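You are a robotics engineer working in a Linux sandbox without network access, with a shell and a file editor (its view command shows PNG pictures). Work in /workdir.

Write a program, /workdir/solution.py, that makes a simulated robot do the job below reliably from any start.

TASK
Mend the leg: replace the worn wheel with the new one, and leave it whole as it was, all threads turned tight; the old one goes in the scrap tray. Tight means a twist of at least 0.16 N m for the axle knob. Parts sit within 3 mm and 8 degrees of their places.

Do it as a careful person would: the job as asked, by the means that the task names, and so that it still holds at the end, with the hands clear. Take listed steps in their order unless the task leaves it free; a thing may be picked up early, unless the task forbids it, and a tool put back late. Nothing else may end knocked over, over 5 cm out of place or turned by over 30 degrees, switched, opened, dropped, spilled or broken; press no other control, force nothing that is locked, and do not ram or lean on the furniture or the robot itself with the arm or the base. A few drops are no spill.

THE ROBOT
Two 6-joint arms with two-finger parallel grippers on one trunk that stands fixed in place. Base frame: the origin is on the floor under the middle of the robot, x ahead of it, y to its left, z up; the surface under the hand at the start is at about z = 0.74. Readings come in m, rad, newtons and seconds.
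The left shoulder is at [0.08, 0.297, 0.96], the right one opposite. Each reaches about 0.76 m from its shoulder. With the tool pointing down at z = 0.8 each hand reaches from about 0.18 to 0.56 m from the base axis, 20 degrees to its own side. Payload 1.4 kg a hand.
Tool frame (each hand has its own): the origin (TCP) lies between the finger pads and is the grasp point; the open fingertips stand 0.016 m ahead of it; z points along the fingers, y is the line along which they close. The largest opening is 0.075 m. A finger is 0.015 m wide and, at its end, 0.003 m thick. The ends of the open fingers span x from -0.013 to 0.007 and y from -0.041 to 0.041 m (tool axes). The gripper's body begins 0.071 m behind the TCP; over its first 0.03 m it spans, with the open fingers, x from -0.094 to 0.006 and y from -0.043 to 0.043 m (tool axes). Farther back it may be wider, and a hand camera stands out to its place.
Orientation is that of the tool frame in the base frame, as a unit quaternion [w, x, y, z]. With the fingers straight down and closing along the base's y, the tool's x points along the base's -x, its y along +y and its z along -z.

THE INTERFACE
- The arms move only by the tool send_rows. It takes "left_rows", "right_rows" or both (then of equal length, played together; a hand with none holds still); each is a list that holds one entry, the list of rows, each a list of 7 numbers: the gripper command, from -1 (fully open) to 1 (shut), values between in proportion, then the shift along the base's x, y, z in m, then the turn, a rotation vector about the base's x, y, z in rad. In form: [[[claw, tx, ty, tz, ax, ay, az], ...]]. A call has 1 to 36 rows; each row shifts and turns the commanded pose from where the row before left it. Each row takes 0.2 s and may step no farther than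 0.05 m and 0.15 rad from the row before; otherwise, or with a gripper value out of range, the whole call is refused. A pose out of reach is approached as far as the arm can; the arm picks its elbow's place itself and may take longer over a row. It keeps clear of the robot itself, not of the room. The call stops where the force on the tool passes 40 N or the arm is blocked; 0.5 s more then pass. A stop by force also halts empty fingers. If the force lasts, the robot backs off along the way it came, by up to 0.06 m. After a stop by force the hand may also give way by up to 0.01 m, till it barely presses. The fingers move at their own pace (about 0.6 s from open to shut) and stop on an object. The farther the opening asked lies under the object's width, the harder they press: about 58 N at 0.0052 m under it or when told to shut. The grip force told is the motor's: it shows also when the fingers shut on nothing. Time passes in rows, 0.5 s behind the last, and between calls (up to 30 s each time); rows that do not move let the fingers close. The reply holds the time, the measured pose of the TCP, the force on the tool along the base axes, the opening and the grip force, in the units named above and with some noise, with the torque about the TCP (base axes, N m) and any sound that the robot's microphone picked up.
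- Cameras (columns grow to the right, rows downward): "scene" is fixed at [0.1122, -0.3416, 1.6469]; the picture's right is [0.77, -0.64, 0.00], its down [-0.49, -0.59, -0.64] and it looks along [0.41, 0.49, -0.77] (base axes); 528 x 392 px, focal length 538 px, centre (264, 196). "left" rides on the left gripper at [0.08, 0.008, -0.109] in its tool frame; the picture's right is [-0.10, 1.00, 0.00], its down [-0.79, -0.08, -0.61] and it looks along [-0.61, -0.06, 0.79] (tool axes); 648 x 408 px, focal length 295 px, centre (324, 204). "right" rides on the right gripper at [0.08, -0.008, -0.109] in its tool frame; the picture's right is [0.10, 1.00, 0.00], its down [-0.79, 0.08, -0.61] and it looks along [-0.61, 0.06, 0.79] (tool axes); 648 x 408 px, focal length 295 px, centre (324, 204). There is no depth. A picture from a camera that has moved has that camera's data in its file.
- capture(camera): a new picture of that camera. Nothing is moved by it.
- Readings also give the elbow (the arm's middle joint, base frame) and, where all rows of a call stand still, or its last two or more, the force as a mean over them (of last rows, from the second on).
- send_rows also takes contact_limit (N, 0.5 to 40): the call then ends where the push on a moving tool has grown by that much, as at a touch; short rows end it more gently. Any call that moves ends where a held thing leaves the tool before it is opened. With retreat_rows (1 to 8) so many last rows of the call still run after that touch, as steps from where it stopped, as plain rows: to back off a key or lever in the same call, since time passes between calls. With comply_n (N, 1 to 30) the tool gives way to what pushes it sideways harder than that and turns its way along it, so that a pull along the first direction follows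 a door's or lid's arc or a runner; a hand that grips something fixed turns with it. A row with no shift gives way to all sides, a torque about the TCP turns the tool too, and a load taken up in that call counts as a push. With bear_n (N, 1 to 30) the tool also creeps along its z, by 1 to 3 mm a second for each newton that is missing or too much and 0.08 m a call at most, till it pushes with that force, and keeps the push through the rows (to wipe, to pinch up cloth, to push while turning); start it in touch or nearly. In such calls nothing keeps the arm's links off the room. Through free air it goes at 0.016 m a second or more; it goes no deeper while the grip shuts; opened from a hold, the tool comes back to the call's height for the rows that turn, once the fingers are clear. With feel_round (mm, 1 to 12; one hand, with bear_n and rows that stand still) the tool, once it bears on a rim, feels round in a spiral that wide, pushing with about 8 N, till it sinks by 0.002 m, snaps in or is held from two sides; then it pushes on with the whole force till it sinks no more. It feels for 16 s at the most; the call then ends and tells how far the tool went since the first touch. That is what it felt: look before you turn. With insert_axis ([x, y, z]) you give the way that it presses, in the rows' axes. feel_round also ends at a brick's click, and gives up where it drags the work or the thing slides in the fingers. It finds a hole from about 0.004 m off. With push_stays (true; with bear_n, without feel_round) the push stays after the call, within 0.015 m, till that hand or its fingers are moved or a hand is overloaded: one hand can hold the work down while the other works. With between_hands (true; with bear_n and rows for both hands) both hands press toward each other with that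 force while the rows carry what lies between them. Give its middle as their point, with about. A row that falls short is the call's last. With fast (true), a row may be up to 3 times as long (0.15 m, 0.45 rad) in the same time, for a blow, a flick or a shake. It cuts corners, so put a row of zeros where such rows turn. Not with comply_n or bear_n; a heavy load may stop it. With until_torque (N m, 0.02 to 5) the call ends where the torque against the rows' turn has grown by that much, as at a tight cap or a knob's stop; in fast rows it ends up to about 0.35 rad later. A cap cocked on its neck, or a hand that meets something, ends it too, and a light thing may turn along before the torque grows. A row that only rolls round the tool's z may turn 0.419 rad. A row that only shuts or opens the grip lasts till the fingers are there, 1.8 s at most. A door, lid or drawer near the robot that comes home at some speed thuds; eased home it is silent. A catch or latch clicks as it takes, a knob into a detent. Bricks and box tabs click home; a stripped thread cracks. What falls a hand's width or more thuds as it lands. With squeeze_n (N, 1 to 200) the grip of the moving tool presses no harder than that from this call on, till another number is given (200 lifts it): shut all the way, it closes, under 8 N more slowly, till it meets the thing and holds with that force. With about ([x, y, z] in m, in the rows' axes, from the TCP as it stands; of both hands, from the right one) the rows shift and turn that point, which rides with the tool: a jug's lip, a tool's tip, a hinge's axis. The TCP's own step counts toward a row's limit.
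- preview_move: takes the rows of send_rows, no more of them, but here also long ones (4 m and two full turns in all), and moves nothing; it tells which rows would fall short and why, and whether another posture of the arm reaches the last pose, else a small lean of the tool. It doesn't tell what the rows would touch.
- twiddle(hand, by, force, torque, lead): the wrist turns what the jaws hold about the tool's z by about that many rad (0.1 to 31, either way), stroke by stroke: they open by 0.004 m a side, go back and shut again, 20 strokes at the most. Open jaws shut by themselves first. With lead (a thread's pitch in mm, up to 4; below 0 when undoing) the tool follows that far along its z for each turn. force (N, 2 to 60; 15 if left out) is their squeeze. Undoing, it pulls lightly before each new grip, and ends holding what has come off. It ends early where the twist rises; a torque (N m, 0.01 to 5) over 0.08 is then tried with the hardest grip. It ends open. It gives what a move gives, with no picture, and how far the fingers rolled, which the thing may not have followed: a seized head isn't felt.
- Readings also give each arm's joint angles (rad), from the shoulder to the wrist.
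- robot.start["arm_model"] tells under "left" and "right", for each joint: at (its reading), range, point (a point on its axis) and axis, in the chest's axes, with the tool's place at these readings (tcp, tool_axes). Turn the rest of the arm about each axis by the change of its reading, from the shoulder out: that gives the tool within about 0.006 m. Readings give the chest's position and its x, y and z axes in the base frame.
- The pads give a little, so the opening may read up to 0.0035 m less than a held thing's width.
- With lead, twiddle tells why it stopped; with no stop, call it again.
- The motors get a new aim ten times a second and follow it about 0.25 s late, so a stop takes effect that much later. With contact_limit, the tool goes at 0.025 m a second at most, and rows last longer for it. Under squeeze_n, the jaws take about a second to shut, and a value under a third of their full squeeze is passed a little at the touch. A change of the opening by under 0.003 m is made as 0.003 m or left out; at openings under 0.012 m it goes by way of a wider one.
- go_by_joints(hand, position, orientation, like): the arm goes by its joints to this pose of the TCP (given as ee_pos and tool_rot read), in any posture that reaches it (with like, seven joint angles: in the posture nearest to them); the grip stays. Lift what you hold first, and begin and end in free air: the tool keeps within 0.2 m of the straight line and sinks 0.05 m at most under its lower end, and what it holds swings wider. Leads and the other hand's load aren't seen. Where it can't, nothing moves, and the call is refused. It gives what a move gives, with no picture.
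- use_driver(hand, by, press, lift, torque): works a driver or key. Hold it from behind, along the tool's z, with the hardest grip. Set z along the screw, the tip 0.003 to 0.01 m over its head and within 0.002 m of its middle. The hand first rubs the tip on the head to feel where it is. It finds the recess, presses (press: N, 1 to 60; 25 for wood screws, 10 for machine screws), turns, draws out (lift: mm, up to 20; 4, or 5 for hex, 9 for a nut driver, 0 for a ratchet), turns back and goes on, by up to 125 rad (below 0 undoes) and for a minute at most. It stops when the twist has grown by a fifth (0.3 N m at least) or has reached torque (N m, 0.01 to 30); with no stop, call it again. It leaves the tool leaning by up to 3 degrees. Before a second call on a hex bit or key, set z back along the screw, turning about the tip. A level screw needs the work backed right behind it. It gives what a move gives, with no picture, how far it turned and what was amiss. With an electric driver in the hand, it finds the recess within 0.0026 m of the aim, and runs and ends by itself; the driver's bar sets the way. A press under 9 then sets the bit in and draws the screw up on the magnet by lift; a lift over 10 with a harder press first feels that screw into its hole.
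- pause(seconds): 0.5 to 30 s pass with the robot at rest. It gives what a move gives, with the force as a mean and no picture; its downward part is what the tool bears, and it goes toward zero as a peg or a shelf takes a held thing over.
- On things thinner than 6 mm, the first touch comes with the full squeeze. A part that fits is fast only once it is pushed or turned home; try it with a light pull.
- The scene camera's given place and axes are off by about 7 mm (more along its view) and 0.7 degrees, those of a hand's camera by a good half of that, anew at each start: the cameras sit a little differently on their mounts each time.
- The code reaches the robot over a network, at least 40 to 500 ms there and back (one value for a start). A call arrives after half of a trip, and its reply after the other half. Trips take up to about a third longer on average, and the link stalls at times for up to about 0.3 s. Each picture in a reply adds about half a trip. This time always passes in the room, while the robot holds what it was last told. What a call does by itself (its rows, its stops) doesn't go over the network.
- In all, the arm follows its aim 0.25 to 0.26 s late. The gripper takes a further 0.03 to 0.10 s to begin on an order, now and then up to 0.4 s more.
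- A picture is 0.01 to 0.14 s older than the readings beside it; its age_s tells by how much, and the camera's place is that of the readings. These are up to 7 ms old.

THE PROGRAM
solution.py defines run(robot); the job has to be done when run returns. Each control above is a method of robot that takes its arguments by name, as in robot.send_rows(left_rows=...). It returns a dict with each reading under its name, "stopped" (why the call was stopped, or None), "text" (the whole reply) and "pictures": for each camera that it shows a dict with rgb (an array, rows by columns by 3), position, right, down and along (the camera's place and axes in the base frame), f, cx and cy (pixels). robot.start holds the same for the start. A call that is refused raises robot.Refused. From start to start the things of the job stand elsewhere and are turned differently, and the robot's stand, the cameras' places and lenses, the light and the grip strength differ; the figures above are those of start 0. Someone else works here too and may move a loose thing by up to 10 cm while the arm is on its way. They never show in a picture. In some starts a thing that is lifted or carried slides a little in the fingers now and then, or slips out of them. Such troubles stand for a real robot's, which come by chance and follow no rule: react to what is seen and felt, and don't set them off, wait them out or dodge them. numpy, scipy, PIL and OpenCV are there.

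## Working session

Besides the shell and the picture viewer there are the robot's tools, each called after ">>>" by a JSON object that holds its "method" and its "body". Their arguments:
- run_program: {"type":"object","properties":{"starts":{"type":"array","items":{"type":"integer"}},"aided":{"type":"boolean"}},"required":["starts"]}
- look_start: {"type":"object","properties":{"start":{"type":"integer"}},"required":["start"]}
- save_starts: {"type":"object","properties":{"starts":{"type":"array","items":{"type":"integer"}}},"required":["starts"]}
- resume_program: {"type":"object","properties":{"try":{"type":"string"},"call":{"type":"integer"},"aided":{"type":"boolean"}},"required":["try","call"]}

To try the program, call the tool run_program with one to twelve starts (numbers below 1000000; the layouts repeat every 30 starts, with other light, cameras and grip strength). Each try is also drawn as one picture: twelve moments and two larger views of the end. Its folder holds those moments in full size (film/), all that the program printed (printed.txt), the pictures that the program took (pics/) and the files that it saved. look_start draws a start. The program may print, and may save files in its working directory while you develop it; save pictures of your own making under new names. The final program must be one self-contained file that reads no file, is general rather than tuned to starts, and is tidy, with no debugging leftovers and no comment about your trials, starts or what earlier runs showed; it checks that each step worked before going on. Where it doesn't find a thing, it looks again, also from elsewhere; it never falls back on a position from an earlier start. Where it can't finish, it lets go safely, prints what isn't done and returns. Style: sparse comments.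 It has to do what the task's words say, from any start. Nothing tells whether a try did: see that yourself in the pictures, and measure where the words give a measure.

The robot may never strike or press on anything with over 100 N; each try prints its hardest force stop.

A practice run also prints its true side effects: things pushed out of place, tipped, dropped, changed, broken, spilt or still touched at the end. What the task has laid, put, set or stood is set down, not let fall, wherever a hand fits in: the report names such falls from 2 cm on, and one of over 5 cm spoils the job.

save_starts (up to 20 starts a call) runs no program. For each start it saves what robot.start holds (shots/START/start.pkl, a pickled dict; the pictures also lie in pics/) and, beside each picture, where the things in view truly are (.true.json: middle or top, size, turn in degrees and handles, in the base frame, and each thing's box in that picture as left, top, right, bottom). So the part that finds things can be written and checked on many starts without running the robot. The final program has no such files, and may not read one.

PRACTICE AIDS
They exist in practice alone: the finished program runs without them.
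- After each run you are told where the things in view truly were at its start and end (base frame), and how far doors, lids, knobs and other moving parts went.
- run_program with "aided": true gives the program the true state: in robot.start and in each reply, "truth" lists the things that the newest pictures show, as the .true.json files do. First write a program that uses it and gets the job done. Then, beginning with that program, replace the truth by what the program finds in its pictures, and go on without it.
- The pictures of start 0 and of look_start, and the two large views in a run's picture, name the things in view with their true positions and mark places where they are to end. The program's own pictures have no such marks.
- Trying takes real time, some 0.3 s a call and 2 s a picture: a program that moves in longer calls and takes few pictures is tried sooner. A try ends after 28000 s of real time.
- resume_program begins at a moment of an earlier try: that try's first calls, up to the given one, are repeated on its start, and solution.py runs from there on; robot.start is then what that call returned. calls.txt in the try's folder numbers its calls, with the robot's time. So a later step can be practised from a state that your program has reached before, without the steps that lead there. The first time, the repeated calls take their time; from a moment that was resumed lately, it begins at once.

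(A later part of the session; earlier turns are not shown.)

```bash
cd /workdir && cat p7_job.py
```

```text
# ---------------------------------------------------------------- the job

LOOKOUTS = [((.30, .25, 1.), -10, 15), ((.36, .32, 1.), 15, 10), ((.33, .16, 1.), -25, 10), ((.40, .25, 1.), 0, 0)]
TIGHT = .38  # N m as read; the knob's end stop comes before that


class Job:
    def __init__(self, robot):
        self.world = World(robot.start)
        self.arms = {hand: Arm(robot, self.world, hand) for hand in SIDE}
        self.eyes = Eyes(robot, self.world, self.arms)
        self.tilt = self.swing = 0

    # ------------------------------------------------------------ places and poses

    def on_axle(self, height):
        return apply(self.world.where('leg'), (0, 0, height))

    def in_tray(self):
        return apply(self.world.where('tray'), (0, 0, TRAY_FLOOR))

    def threaded(self, name):
        return self.world.parent[name] == 'leg'

    def height(self, name):
        return self.world.where(name, 'leg')[2, 3]

    def other(self, arm):
        return next(a for a in self.arms.values() if a is not arm)

    def plan(self, name, *places):
        """Picks the arm and the least tilt that hold a part where it is and at these places.

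        `swing` is how far the hand may turn the knob to either side of its outward direction.
        """
        places = [self.world.where(name)[:3, 3], *places]
        arms = sorted(self.arms.values(), key=lambda arm: -arm.side * np.mean(places, 0)[1])
        for elbow, self.swing, steepest in ((42, 66, 18), (42, 36, 44), (15, 36, 44)):
            for self.tilt, arm in product(range(8, steepest + 1, 2), arms):
                poses = []
                for x, y, z in places:
                    azimuth, stroke = arm.outward((x, y, z)), self.swing * (name == 'knob' and z > TABLE + .1)
                    poses += [tool_pose((x, y, z + PARTS[name].low - .01), azimuth + k * stroke, self.tilt) for k in (-1, 1)]
                    poses.append(tool_pose((x, y, TABLE + .19), azimuth, self.tilt))
                if self.world.reaches(arm.hand, poses, elbow):
                    return arm

    def grip_pose(self, arm, name, swing=0.):
        T = self.world.where(name)
        point = apply(T, (0, 0, PARTS[name].low + .006 * np.sin(np.radians(self.tilt))))
        azimuth = arm.outward(point) + swing
        if name == 'knob':
            azimuth += wrap(heading(T) - azimuth, 60)
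        return tool_pose(point, azimuth, self.tilt)

    def carry_pose(self, arm, point, azimuth=None):
        """The tool's pose that holds its part upright, with the underside at point."""
        grip = inv(self.world.offset[arm.holds])
        azimuth = arm.outward(point) if azimuth is None else azimuth
        return shift(*point) @ turn(azimuth - heading(grip)) @ grip

    def crowd(self, name):
        """Points on everything but this part."""
        points = [self.on_axle(height) for height in np.arange(.06, AXLE_TIP, .01)]
        for other in self.eyes.known - {name}:
            shape = self.eyes.shapes[other]
            points.append(apply(self.world.where(other), np.r_[shape.points, shape.patch.inside]))
        return np.vstack(points)

    def clearance(self, name, poses):
        """How far the open hand keeps from the other things as it comes down to each pose."""
        hand = gripper_shape(PARTS[name].width + .022)
        hand.solid(CAMERA_BOX)
        crowd = np.vstack([self.crowd(name) - (0, 0, depth) for depth in (0, .03, .06)])
        return np.array([hand.distance(apply(inv(T), crowd)) for T in poses])

    def free_spot(self, arm, shunned):
        """A place on the table, and an azimuth, at which neither the held part nor the hand comes near anything."""
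        name, table = arm.holds, self.on_axle(0)[2]
        options = grid(np.arange(.28, .49, .02), np.arange(-.1, .37, .02) * arm.side, [table], (-30, 0, 30))
        crowd = np.vstack([self.crowd(name), self.on_axle(0) + ring(.065, 0, 24), *shunned])
        beside = cdist(options[:, :2], crowd[:, :2]).min(1) - self.eyes.shapes[name].points[:, 0].max() - .02
        spots, swings, beside = options[beside > 0, :3], options[beside > 0, 3], beside[beside > 0]
        azimuths = [arm.outward(spot) + swing for spot, swing in zip(spots, swings)]
        poses = [self.carry_pose(arm, spot, azimuth) for spot, azimuth in zip(spots, azimuths)]
        room = np.minimum(beside, self.clearance(name, poses))
        detour = np.linalg.norm(spots[:, :2] - (.38, .1 * arm.side), axis=1) + np.abs(swings) / 600
        for i in np.argsort(.08 * detour - np.minimum(room, .04)):
            if room[i] > 0 and arm.can_reach(shift(z=.15) @ poses[i], shift(z=-.02) @ poses[i]):
                return spots[i], azimuths[i]
        raise Failure(f'there is no room for the {name}')

    def free_swings(self, arm, name):
        """Directions from which the hand can get at a part on the table, the best first."""
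        swings = np.arange(-60, 61, 60) if name == 'knob' else np.arange(-90, 91, 15)
        poses = [self.grip_pose(arm, name, swing) for swing in swings]
        for i in np.argsort(np.abs(swings) / 9000 - np.minimum(self.clearance(name, poses), .025)):
            if arm.can_reach(shift(z=.07) @ poses[i], poses[i]):
                yield swings[i]

    # ------------------------------------------------------------ looking

    def withdraw(self, arm, lookout=0):
        (x, y, z), azimuth, tilt = LOOKOUTS[lookout]
        arm.travel(tool_pose((x, y * arm.side, z), azimuth * arm.side, tilt))

    def watch(self, arm):
        """Brings a hand's camera to where it sees the axle from its own side."""
        tip = self.on_axle(AXLE_TIP)
        arm.open()
        for swing, distance in ((35, .17), (20, .19), (0, .22)):
            azimuth = arm.outward(tip) - swing * arm.side
            goal = tool_pose(tip + apply(turn(azimuth), (-distance, 0, .09)), azimuth, 35)
            if self.world.reaches(arm.hand, [goal], 30):
                return arm.travel(goal)

    def check(self, names, *arms):
        """Takes pictures and tells whether all these things are about where they were."""
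        seen = set()
        for arm in arms:
            view = self.eyes.look(arm)
            seen |= {name for name in names if self.eyes.see(view, name) or name == arm.holds and self.eyes.see(view, name, 3)}
        return len(seen) == len(names)

    def locate(self, name, *arms):
        """Looks for a thing on the table, from one lookout after another."""
        for lookout, arm in product(range(len(LOOKOUTS)), arms):
            self.withdraw(arm, lookout)
            view = self.eyes.look(arm)
            found = self.eyes.see(view, name) or self.eyes.spot(view, name)
            self.withdraw(arm)
            if found:
                return
        raise Failure(f'the {name} is not to be seen')

    def survey(self):
        left, right = self.arms.values()
        for arm in (left, right):
            arm.open()
            for lookout in range(len(LOOKOUTS)):
                self.withdraw(arm, lookout)
                if self.eyes.calibrate(self.eyes.look(arm)):
                    break
            self.withdraw(arm)
        self.locate('leg', left, right)
        self.locate('leg', right, left)
        self.locate('new wheel', left, right)
        self.locate('tray', right, left)

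    def refind(self, arm, name):
        """Finds a part that is not where it should be, on the axle or on the table."""
        arm.open()
        arm.fly(arm.aloft(arm.at))
        if self.world.parent[name] in SIDE:
            self.eyes.thread(name, rest_height(name), 0, 18)
        if self.threaded(name):
            self.watch(arm)
            if not self.check(['leg'], arm):
                self.locate('leg', arm, self.other(arm))
                self.watch(arm)
            if self.check([name], arm):
                return
            self.eyes.known.discard(name)
        self.locate(name, arm, self.other(arm))

    # ------------------------------------------------------------ taking

    def approach(self, arm, name, swing):
        """Brings the open fingers round a part, with a look at each stage, and tells whether they got there."""
        names = ['leg', name] if self.threaded(name) else [name]
        arm.open(PARTS[name].width + .022)
        for height in (.07, .03):
            for _ in range(3):
                arm.travel(shift(z=height) @ self.grip_pose(arm, name, swing))
                if not self.check(names, arm):
                    raise Lost
                if arm.off(shift(z=height) @ self.grip_pose(arm, name, swing)) < height / 4:
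                    break
            else:
                return False
        if not arm.fly(self.grip_pose(arm, name, swing), contact_limit=9):
            return False
        return self.check(names, arm) and arm.settle(self.grip_pose(arm, name, swing), .0015)

    def clasp(self, arm, name, squeeze=None):
        arm.shut(squeeze or PARTS[name].squeeze)
        return abs(arm.opening - PARTS[name].width) < .004

    def grasp(self, arm, name):
        swings = [0, 0, 0] if self.threaded(name) else self.free_swings(arm, name)
        for swing in islice(swings, 3):
            if self.approach(arm, name, swing) and self.clasp(arm, name):
                return
        raise Lost

    def draw_up(self, arm):
        """Lifts the held part off the axle, never pulling hard enough to lift the leg."""
        for _ in range(5):
            if arm.go(self.carry_pose(arm, self.on_axle(AXLE_TIP + .018), heading(arm.at)), contact_limit=10):
                return
            self.check(['leg', arm.holds], arm)
        raise Failure(f'the {arm.holds} sticks on the axle')

    def take(self, arm, name):
        threaded = self.threaded(name)
        if threaded and name == 'knob':
            self.unscrew(arm)
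        else:
            self.grasp(arm, name)
        arm.holds = name
        self.eyes.hand_over(name, arm.hand)
        if threaded:
            self.draw_up(arm)
        else:
            arm.fly(shift(z=.035) @ arm.at)

    # ------------------------------------------------------------ putting

    def let_go(self, arm, name):
        arm.open(PARTS[name].width + .022)
        arm.fly(shift(z=.05) @ arm.at)

    def set_down(self, arm, support='table'):
        name, shunned = arm.holds, []

        def over(height):
            return self.carry_pose(arm, point + (0, 0, height), azimuth)
        for _ in range(5):
            floor = TRAY_FLOOR if support == 'tray' else 0
            point, azimuth = (self.in_tray(), None) if floor else self.free_spot(arm, shunned)
            if not self.world.reaches(arm.hand, [over(0), over(.1)]):
                support = 'table'
                continue
            arm.travel(over(.045))
            self.check([name], arm)
            if support == 'tray':
                if not self.check([support], arm):
                    self.locate(support, self.other(arm), arm)
                    continue
                point = self.in_tray()
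                arm.travel(over(.045))
            arm.fly(over(.012), contact_limit=9)
            borne = arm.sink(over(-.012))
            self.check([name], arm)
            T = self.world.where(name, support)
            if borne and T[2, 3] < floor + .007:
                self.eyes.lay(name, support, shift(*T[:2, 3], floor) @ turn(heading(T)))
                self.let_go(arm, name)
                if not self.check([name], arm):
                    raise Lost
                return
            arm.fly(arm.aloft(arm.at))
            shunned.append(point)
            self.locate('tray', self.arms['right'])
        raise Failure(f'the {name} finds no rest')

    def mount(self, arm):
        """Slides the held part down the axle; the other hand's camera helps to aim."""
        name, helper, rest = arm.holds, self.other(arm), rest_height(arm.holds)

        def over(height):
            return self.carry_pose(arm, self.on_axle(height))

        def compare():
            return self.check(['leg', name], arm, helper)
        for _ in range(4):
            if not self.world.reaches(arm.hand, [over(AXLE_TIP + .028), over(rest)]):
                break
            arm.travel(over(AXLE_TIP + .028))
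            self.watch(helper)
            if not compare():
                self.locate('leg', helper)
                continue
            arm.travel(over(AXLE_TIP + .022))
            arm.sink(over(AXLE_TIP + .009), steer=True)
            compare()
            if arm.sink(over(AXLE_TIP - .003), steer=True):
                arm.feel_for_hole()
            arm.sink(over(rest - .012))
            compare()
            if self.height(name) < rest + .002:
                self.eyes.thread(name, rest, heading(self.world.where(name, 'leg')), 3)
                self.let_go(arm, name)
                return self.withdraw(helper)
            self.draw_up(arm)
        self.withdraw(helper)
        self.set_down(arm)

    # ------------------------------------------------------------ the knob

    def arc(self, start, angle, rise=0.):
        """Poses of the tool as it turns about the axle."""
        axle, n = shift(*self.on_axle(0)), int(abs(angle) / 8) + 1
        return [shift(z=rise * k / n) @ axle @ turn(angle * k / n) @ inv(axle) @ start for k in range(1, n + 1)]

    def room_to_turn(self, arm, sense):
        return self.swing - sense * wrap(heading(arm.at) - arm.outward(self.on_axle(0)), 360)

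    def regrip(self, arm, sense):
        """Opens, swings back round the knob and takes it by two flats again."""
        arm.open(.048)
        if self.check(['leg', 'knob'], arm):
            goal = self.grip_pose(arm, 'knob', -sense * (self.swing - 30))
            arm.fly(*self.arc(arm.at, wrap(heading(goal) - heading(arm.at), 360))[:-1], goal)
            if arm.settle(goal, .002) and self.clasp(arm, 'knob', 55 if sense > 0 else None):
                return
        self.grasp(arm, 'knob')

    def twist(self, arm, angle, push=0., **options):
        """Turns the knob and tells whether the hand went all the way."""
        before = arm.at
        done = arm.go(*self.arc(shift(z=-push) @ before, angle, PITCH * angle / 360), **options)
        self.eyes.screw(wrap(heading(arm.at) - heading(before), 360))
        return done

    def unscrew(self, arm):
        self.grasp(arm, 'knob')
        for _ in range(60):
            self.twist(arm, self.room_to_turn(arm, 1))
            if self.height('knob') > THREAD_TOP - .0008:
                before = arm.at
                arm.go(shift(z=.012) @ before, pace=.2)
                rise = arm.at[2, 3] - before[2, 3]
                if rise > .0035:
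                    return self.world.move('knob', shift(z=rise))
                arm.go(before)
            self.regrip(arm, 1)
        raise Failure('the knob does not come off')

    def nip_up(self, arm):
        """Turns on in small steps and tells whether the twist got high enough."""
        start, angle, torques = arm.at, 0, [0]
        while min(torques[-2:]) < TIGHT and self.room_to_turn(arm, -1) > 0 and angle > -3 * self.swing:
            angle -= 2
            arm.go(self.arc(start, angle)[-1])
            torques.append(arm.torque)
        self.eyes.screw(wrap(heading(arm.at) - heading(start), 360))
        return min(torques[-2:]) >= TIGHT

    def screw_down(self, arm):
        """Turns the knob till it is tight, and tells whether it then sits on the cover."""
        self.grasp(arm, 'knob')
        for _ in range(55):
            if not self.twist(arm, -self.room_to_turn(arm, -1), .003, until_torque=.2) and self.nip_up(arm):
                self.let_go(arm, 'knob')
                return self.check(['leg', 'knob'], arm) and self.height('knob') < PARTS['knob'].seat + .0015
            self.regrip(arm, -1)
        self.let_go(arm, 'knob')
        return False

    # ------------------------------------------------------------ steps

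    def carry(self, name, support):
        """Brings a part to the table, the tray or the leg, by way of the table where one arm can't do it all."""
        for _ in range(8):
            if self.world.parent[name] == support:
                return
            target = apply(self.world.where(support), (0, 0, rest_height(name) if support == 'leg' else 0))
            direct = support != 'table' and self.plan(name, target)
            arm = direct or self.plan(name)
            if not arm:
                raise Failure(f'the {name} is out of reach')
            self.withdraw(self.other(arm))
            try:
                self.take(arm, name)
                if direct and support == 'leg':
                    self.mount(arm)
                else:
                    self.set_down(arm, support if direct else 'table')
            except Lost:
                self.refind(arm, name)
        raise Failure(f'the {name} does not get to the {support}')

    def tighten(self):
        for _ in range(4):
            self.carry('knob', 'leg')
            arm = self.plan('knob')
            if not arm:
                raise Failure('the knob is out of reach')
            self.withdraw(self.other(arm))
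            try:
                if self.screw_down(arm):
                    return
                self.carry('knob', 'table')
            except Lost:
                self.refind(arm, 'knob')
        raise Failure('the knob does not get tight')

    def finish(self):
        """Sets down whatever is held and takes the hands away."""
        for arm in self.arms.values():
            try:
                if arm.holds and self.height(arm.holds) < AXLE_TIP and np.hypot(*self.world.where(arm.holds, 'leg')[:2, 3]) < .005:
                    self.let_go(arm, arm.holds)
                elif arm.holds:
                    self.set_down(arm)
            except Failure:
                arm.holds = None
                arm.sink(shift(z=-.2) @ arm.at)
            arm.open()
            self.withdraw(arm)


def run(robot):
    job = Job(robot)
    steps = [('find the parts', job.survey),
             ('take the knob off', job.carry, 'knob', 'table'),
             ('take the cover off', job.carry, 'cover', 'table'),
             ('put the worn wheel in the scrap tray', job.carry, 'worn wheel', 'tray'),
             ('put the new wheel on', job.carry, 'new wheel', 'leg'),
             ('put the cover back', job.carry, 'cover', 'leg'),
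             ('screw the knob on tight', job.tighten)]
    try:
        while steps:
            _, action, *arguments = steps[0]
            action(*arguments)
            steps.pop(0)
    except (Failure, robot.Refused) as trouble:
        print(f'Stopped: {trouble}. Not done: ' + ', '.join(step[0] for step in steps) + '.')
    job.finish()
```

```bash
cd /workdir && cat mk.sh dev.py off.py scan.py tr.py ed.py
```

```text
#!/bin/bash
# ./mk.sh            -> final solution.py ; ./mk.sh dev [folder calls] -> with hooks
cd /workdir
cat p1_geom.py p2_shapes.py p3_view.py p4_world.py p5_arm.py p6_eyes.py p7_job.py > solution.py
if [ "$1" = dev ]; then
  if [ -n "$2" ]; then sed "s/^REPLAY = None/REPLAY = ('$2', $3)/" dev.py >> solution.py; else cat dev.py >> solution.py; fi
fi
python -m py_compile solution.py && wc -l solution.py


# ================================================================ DEV HOOKS
import pickle, sys, time, traceback, functools, os
np.set_printoptions(suppress=True, linewidth=220, precision=1, sign=' ')
REPLAY = None   # (folder, calls)
LOG, TRUTH, OUT, DEPTH, FITS = [], {}, [], [0], []
NAMES = {'leg': 'clamped rollator leg', 'knob': 'axle knob', 'cover': 'hub cover', 'tray': 'scrap tray'}
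HALF = {'knob': .0095, 'cover': .0075, 'worn wheel': .02, 'new wheel': .02}
def say(*a): OUT.append(f'{len(LOG):3d} ' + ' ' * DEPTH[0] + ' '.join(map(str, a)))
class Done(BaseException): pass
class Logged:
    def __init__(s, robot):
        s.robot, s.Refused, s.old = robot, robot.Refused, []
        s.start = robot.start
        if REPLAY:
            d = pickle.load(open(f'/workdir/runs/{REPLAY[0]}/log.pkl', 'rb')); s.start, s.old = d['start'], d['log'][:REPLAY[1]]
        s.note(s.start)
    def note(s, r):
        for t in r.get('truth', []): TRUTH[t['name']] = dict(t, call=len(LOG))
    def __getattr__(s, name):
        def call(**k):
            if len(LOG) < len(s.old):
                x = s.old[len(LOG)]
                assert x[0] == name and set(x[1]) == set(k), ('replay differs', len(LOG), x[0], name, list(x[1]), list(k))
                r = x[2]
            else:
                r = getattr(s.robot, name)(**k)
            LOG.append((name, k, r)); s.note(r)
            if name == 'preview_move' and 'every row' not in r['text']: say('  >>', r['text'][:300])
            if name == 'send_rows':
                extra = [l for l in r['text'].split('\n') if l[:4] not in ('left', 'righ', 'time', 'ches')]
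                if extra: say('  >>', extra)
            return r
        return call
def traced(cls, name, after=None):
    f = getattr(cls, name)
    @functools.wraps(f)
    def g(self, *a, **k):
        if after is None:
            say(name, *[x.hand if isinstance(x, Arm) else np.round(x if np.ndim(x) < 2 else x[:3, 3], 3).tolist() if isinstance(x, (np.ndarray, float)) else x for x in a], k or ''); DEPTH[0] += 1
        try: r = f(self, *a, **k)
        finally: DEPTH[0] -= after is None
        if after: after(self, r, *a, **k)
        return r
    setattr(cls, name, g)
def after_send(arm, r, rows, **k):
    m = gap(arm.reading, arm.aim); h = arm.hand; R = LOG[-1][2]
    say(f"  {h[0]} t{R['time_s']:.0f} n{len(rows)} at", np.round(1e3 * arm.at[:3, 3], 1), f'az{heading(arm.at):.1f} lag', 1e3 * m[3:], np.degrees(m[:3]), 'f', R[h + '_force'], R[h + '_moment'], f'w{1e3 * arm.opening:.1f}', '' if r else 'STOP', k or '')
_find = View.find
def find(s, sh, T0, C0):
    f = _find(s, sh, T0, C0); FITS.append((f, sh, list(s.near), list(s.far), T0)); return f
View.find = find
def after_see(eyes, r, view, name, doubt=1):
    W = eyes.world; b = max(FITS, key=lambda x: merit(x[0]), default=None); t = TRUTH.get(NAMES.get(name, name)); s = ''
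    if b:
        s = f'{b[0].score:.2f}/{b[0].support:.0f}'
        if b[0].T is not None and len(FITS) == 1: d = loga(inv(b[4]) @ b[0].T); s += f' innov {1e3 * d[3:]} {np.degrees(d[:3])}'
        view.items = getattr(view, 'items', []) + [(b[0] if r else Fit(b[4], 0, 0, 0, 0), *b[1:4])]
        if view not in VIEWS: VIEWS.append(view); view.call = len(LOG)
    if name in W.offset and r:
        T = W.where(name)
        if name in HALF and 'leg' in eyes.known:
            L = W.where(name, 'leg'); s += f' | in leg {1e3 * L[:3, 3]} lean {lean(L):.1f} yaw {heading(L):.1f}'
            if W.parent[name] in SIDE: s += f' inhand {1e3 * W.offset[name][:3, 3]}'
        if t: s += f" | true {np.round(1e3 * np.subtract(t['centre'], (0, 0, HALF.get(name, 0))))} tilt {t['tilt']} yaw {t['yaw']} est {1e3 * T[:3, 3]} {heading(T):.1f}"
    say('  see' if r else '  MISS', view.hand[0], name, s); FITS.clear()
VIEWS = []
def after_cal(eyes, r, view): say('  cal', view.hand, r, f'{FITS[-1][0].score:.2f}'); FITS.clear()
def draw(v, items, k=1, g=.7):
    im = cv2.resize(((np.clip(v.rgb[:, :, ::-1], 0, 255) / 255.) ** g * 255).astype(np.uint8), None, fx=k, fy=k, interpolation=cv2.INTER_CUBIC)
    for f, sh, near, far in items:
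        v.near, v.far = near, far; P, D = v.visible(sh, f.T)
        if not len(P): continue
        uv, n = v.trace(f.T, P, D); off, w = v.search(uv, n, 1.5)
        for p, o, ww in zip(uv, off, w):
            cv2.circle(im, tuple(np.round(((p + .5) * k - .5) * 16).astype(int)), 8 + 4 * k, (0, 255, 0) if ww > .3 and abs(o) < .7 else (255, 0, 255), -1, cv2.LINE_AA, 4)
    return im
def flush_views():
    for v in VIEWS: cv2.imwrite(f'o{v.call:03d}.jpg', draw(v, v.items, 2), [cv2.IMWRITE_JPEG_QUALITY, 85])
    VIEWS.clear()
_look = Eyes.look
def look(s, arm): flush_views(); return _look(s, arm)
Eyes.look = look
traced(Arm, 'send', after_send); traced(Eyes, 'see', after_see); traced(Eyes, 'spot', after_see); traced(Eyes, 'calibrate', after_cal)
for n, f in list(vars(Job).items()):
    if callable(f) and n not in 'in_tray crowd clearance free_swings on_axle other grip_pose carry_pose check arc __init__ threaded height room_to_turn'.split(): traced(Job, n)
traced(Arm, 'sink')
_plan = Job.plan
def plan(s, *a):
    r = _plan(s, *a); say('  ->', r and r.hand, s.tilt, s.swing); return r
Job.plan = plan
if os.path.exists('/workdir/extra.py'): exec(open('/workdir/extra.py').read())
_run = run
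def run(robot):
    r = Logged(robot)
    try: _run(r)
    except Done: say('DONE (dev stop)')
    except Exception: say(traceback.format_exc()); print(traceback.format_exc()[-600:])
    flush_views()
    pickle.dump(dict(start=r.start, log=LOG), open('log.pkl', 'wb')); open('trace.txt', 'w').write('\n'.join(OUT) + '\n')
    print('calls', len(LOG), 'pics', sum(x[0] == 'capture' for x in LOG), 'misses', sum('MISS' in l for l in OUT))
# offline replay: python off.py RUN NCALLS [snippet.py] ; uses current solution.py (dev build); J = the Job
import sys,os,pickle
os.makedirs('/tmp/off',exist_ok=True);src=open('/workdir/solution.py').read();args=sys.argv[1:];os.chdir('/tmp/off')
exec(compile(src,'solution.py','exec'));REPLAY=(args[0],int(args[1]))
class Stub:
    start={};Refused=KeyError
    def __getattr__(s,n):raise Done
_i=Job.__init__
def init(s,r):
    global J;J=s;_i(s,r)
Job.__init__=init
_fl=flush_views
if not os.environ.get('OV'):flush_views=VIEWS.clear
run(Stub())
if len(args)>2:exec(open('/workdir/'+args[2]).read())
import sys,re,glob,numpy as np,collections
S=collections.defaultdict(list)
for f in sorted(sum((glob.glob(f'/workdir/runs/{a}*/trace.txt') for a in sys.argv[1:] if a[0]!='-'),[])):
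    L=open(f).read().split('\n');o=[];last={};ctx=''
    for l in L:
        w=l.split()
        if len(w)<2 or not w[0].isdigit():
            if l.strip(): o.append(l[:100])
            continue
        if w[1] in('carry','tighten','mount','set_down','unscrew','screw_down','approach','survey','refind'):ctx=w[1]
        m=re.match(r'\s*(\d+)\s+(see|MISS) (\w) (leg|knob|cover|tray|worn wheel|new wheel) ?([\d.]+)?/?(\d+)?',l)
        if m:
            n=m[4]
            if m[2]=='MISS' and m[5] and int(m[1])>16 and float(m[5])>0:o.append(f'{m[1]}:MISS {m[3]} {n} {m[5]}/{m[6]} ({ctx})')
            if m[2]=='see':
                S[n].append(float(m[5]));h=re.search(r'inhand \[(.*?)\]',l);t=re.search(r'true \[(.*?)\] tilt (\d+)',l)
                if h:
                    v=np.array(h[1].split(),float)
                    if n in last and last[n][0]=='h' and np.abs(v-last[n][1]).max()>1.5:o.append(f'{m[1]}:slide {n} {np.round(v-last[n][1],1)}')
                    i=re.search(r'innov \[(.*?)\] \[(.*?)\]',l)
                    if i and (np.abs(np.array(i[1].split(),float)).max()>4 or np.abs(np.array(i[2].split(),float)[:2]).max()>4):o.append(f'{m[1]}:inhand innov {n} {i[1]} {i[2]}')
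                    last[n]=('h',v)
                elif t:
                    v=np.array(t[1].split(),float)
                    if n in last and last[n][0]=='t' and np.abs(v-last[n][1])[:2].max()>2.5:o.append(f'{m[1]}:moved {n} {v-last[n][1]}')
                    last[n]=('t',v)
        if w[1] in('refind','finish') and w[1]!='finish':o.append(f'{w[0]}:'+' '.join(w[1:]))
        if w[1]=='draw_up' and ctx=='mount':o.append(f'{w[0]}:remount')
        if 'feel_round' in l:o.append(f'{w[0]}:feel')
        if 'STOP' in l and 'until_torque' not in l and 'feel' not in l:o.append(f'{w[0]}:STOP({ctx})')
        if w[1]=='grasp' and ctx in('unscrew','screw_down') :o.append(f'{w[0]}:regrasp')
    print(f.split('/')[-2],'; '.join(o)[:900])
if '-s' in sys.argv:
  for n,v in S.items():print(n,len(v),np.percentile(v,[0,1,5,50]).round(2))
import sys,re
# tr.py run from to [width]
f=[l.rstrip() for l in open(f'runs/{sys.argv[1]}/trace.txt')];a,b=int(sys.argv[2]),int(sys.argv[3]);w=int(sys.argv[4]) if len(sys.argv)>4 else 200
for l in f:
    m=re.match(r'\s*(\d+) ',l)
    if not m or a<=int(m[1])<=b:
        l=re.sub(r'(?<=\S) +',' ',l).replace('[ ','[').replace(' ]',']').replace(', ',' ');print(l[:w])
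def sub(f,a,b):
    f='/workdir/'+f;s=open(f).read(); assert s.count(a)==1,(f,a,s.count(a)); open(f,'w').write(s.replace(a,b))
def between(f,a,b,new):
    f='/workdir/'+f;s=open(f).read(); assert s.count(a)==1,(f,a,s.count(a)); i=s.index(a); j=s.index(b,i+1) if b else len(s); open(f,'w').write(s[:i]+new+s[j:])
```

```bash
cd /workdir && ./mk.sh
```

```text
1321 solution.py
```

>>> {"method": "run_program", "body": {"starts": [48,49]}}

```text
start 48: the program ran to its end; ended at 984 s after 740 calls; force stops 0; side effects: none; picture: runs/019_start48/film.png
truly, at the start (base frame, m): clamped rollator leg middle [0.475, 0.115, 0.803], turned -55.0 degrees; new wheel middle [0.513, 0.367, 0.76], turned -88.0 degrees; hub cover middle [0.514, 0.06, 0.844], turned -55.0 degrees; axle knob middle [0.514, 0.06, 0.862], turned -55.0 degrees; worn wheel middle [0.514, 0.06, 0.817], turned -55.0 degrees; leg scrap top [0.491, -0.169, 0.744], turned -71.0 degrees; scrap tray middle [0.491, -0.169, 0.754], turned -71.0 degrees
truly, at the end (base frame, m): clamped rollator leg middle [0.475, 0.115, 0.803], turned -55.0 degrees; new wheel middle [0.515, 0.06, 0.817], turned -125.0 degrees; hub cover middle [0.515, 0.06, 0.844], turned -55.0 degrees; axle knob middle [0.514, 0.06, 0.862], turned -28.0 degrees; worn wheel middle [0.489, -0.171, 0.764], turned -77.0 degrees; leg scrap top [0.492, -0.169, 0.744], turned -71.0 degrees; scrap tray middle [0.492, -0.169, 0.754], turned -71.0 degrees

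start 49: the program ran to its end; ended at 785 s after 500 calls; force stops 0; side effects: none; picture: runs/019_start49/film.png
truly, at the start (base frame, m): clamped rollator leg middle [0.45, -0.011, 0.803], turned -126.0 degrees; new wheel middle [0.464, 0.233, 0.76], turned -81.0 degrees; hub cover middle [0.41, -0.065, 0.844], turned -126.0 degrees; axle knob middle [0.41, -0.065, 0.862], turned -126.0 degrees; worn wheel middle [0.41, -0.065, 0.817], turned -126.0 degrees; leg scrap top [0.485, -0.308, 0.744], turned -95.0 degrees; scrap tray middle [0.485, -0.308, 0.754], turned -95.0 degrees
truly, at the end (base frame, m): clamped rollator leg middle [0.45, -0.011, 0.803], turned -126.0 degrees; new wheel middle [0.41, -0.065, 0.817], turned -118.0 degrees; hub cover middle [0.411, -0.065, 0.844], turned -118.0 degrees; axle knob middle [0.41, -0.065, 0.862], turned -147.0 degrees; worn wheel middle [0.482, -0.308, 0.764], turned -159.0 degrees; leg scrap top [0.485, -0.308, 0.744], turned -95.0 degrees; scrap tray middle [0.485, -0.308, 0.754], turned -95.0 degrees
```

```bash
cd /workdir && cp -r solution.py old/solution_019.py && ls runs/019_start48 && cat runs/019_start48/printed.txt | head; python scan.py 018
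```

```text
calls.txt
film
film.png
pics
printed.txt
solution.py
018_start10 11:regrasp; 255:feel; 259:slide new wheel [ 2.2  0.8 -1.1]; 260:remount; 277:feel; 393:regrasp
018_start11 13:regrasp; 201:refind right worn wheel; 248:MISS l new wheel 0.07/19 (approach); 248:refind left new wheel; 253:MISS l new wheel 0.14/41 (refind); 253:moved new wheel [76. 26.  0.]; 277:inhand innov new wheel -2.3  0.2 -8.2 -0.1  0.8  0. ; 295:remount; 416:feel; 424:regrasp
018_start12 14:regrasp; 369:remount; 394:remount; 415:remount; 548:regrasp
018_start13 13:regrasp; 232:MISS l new wheel 0.04/13 (approach); 232:refind left new wheel; 238:MISS l new wheel 0.07/19 (refind); 238:moved new wheel [ 2. 96.  0.]; 275:feel; 279:slide new wheel [ 3.3 -0.6 -2.3]; 279:inhand innov new wheel -4.1 -0.6  0.3 -1.2  6.3  0.2; 280:remount; 295:feel; 299:slide new wheel [ 2.3 -0.7 -1.8]; 299:inhand innov new wheel -3.1 -0.7  0.1 -1.   5.1  0.4; 300:remount; 315:feel; 416:regrasp
018_start14 12:regrasp; 253:slide new wheel [3.3 0.  0.5]; 258:slide new wheel [-2.9 -0.1 -0.8]; 386:regrasp
018_start15 12:regrasp; 365:regrasp
018_start16 14:regrasp; 369:regrasp
018_start17 13:regrasp; 197:refind right worn wheel; 254:refind left new wheel; 259:MISS l leg 0.28/142 (refind); 262:MISS l leg 0.34/174 (refind); 262:MISS l leg 0.34/175 (refind); 264:MISS r leg 0.31/141 (refind); 267:MISS l leg 0.43/87 (refind); 271:MISS r leg 0.31/116 (refind); 275:MISS l leg 0.35/153 (refind); 279:MISS r leg 0.34/123 (refind); 283:MISS l leg 0.27/152 (refind); 287:MISS r leg 0.23/133 (refind)
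018_start6 12:regrasp; 387:regrasp
018_start7 11:regrasp; 250:feel; 351:regrasp
018_start8 13:regrasp; 211:MISS r tray 0.29/21 (set_down); 215:MISS r tray 0.32/23 (set_down); 219:MISS r tray 0.33/23 (set_down); 223:MISS r tray 0.23/16 (set_down); 227:MISS r tray 0.33/22 (set_down); 248:MISS r worn wheel 0.29/94 (set_down)
018_start9 13:regrasp; 379:regrasp
```

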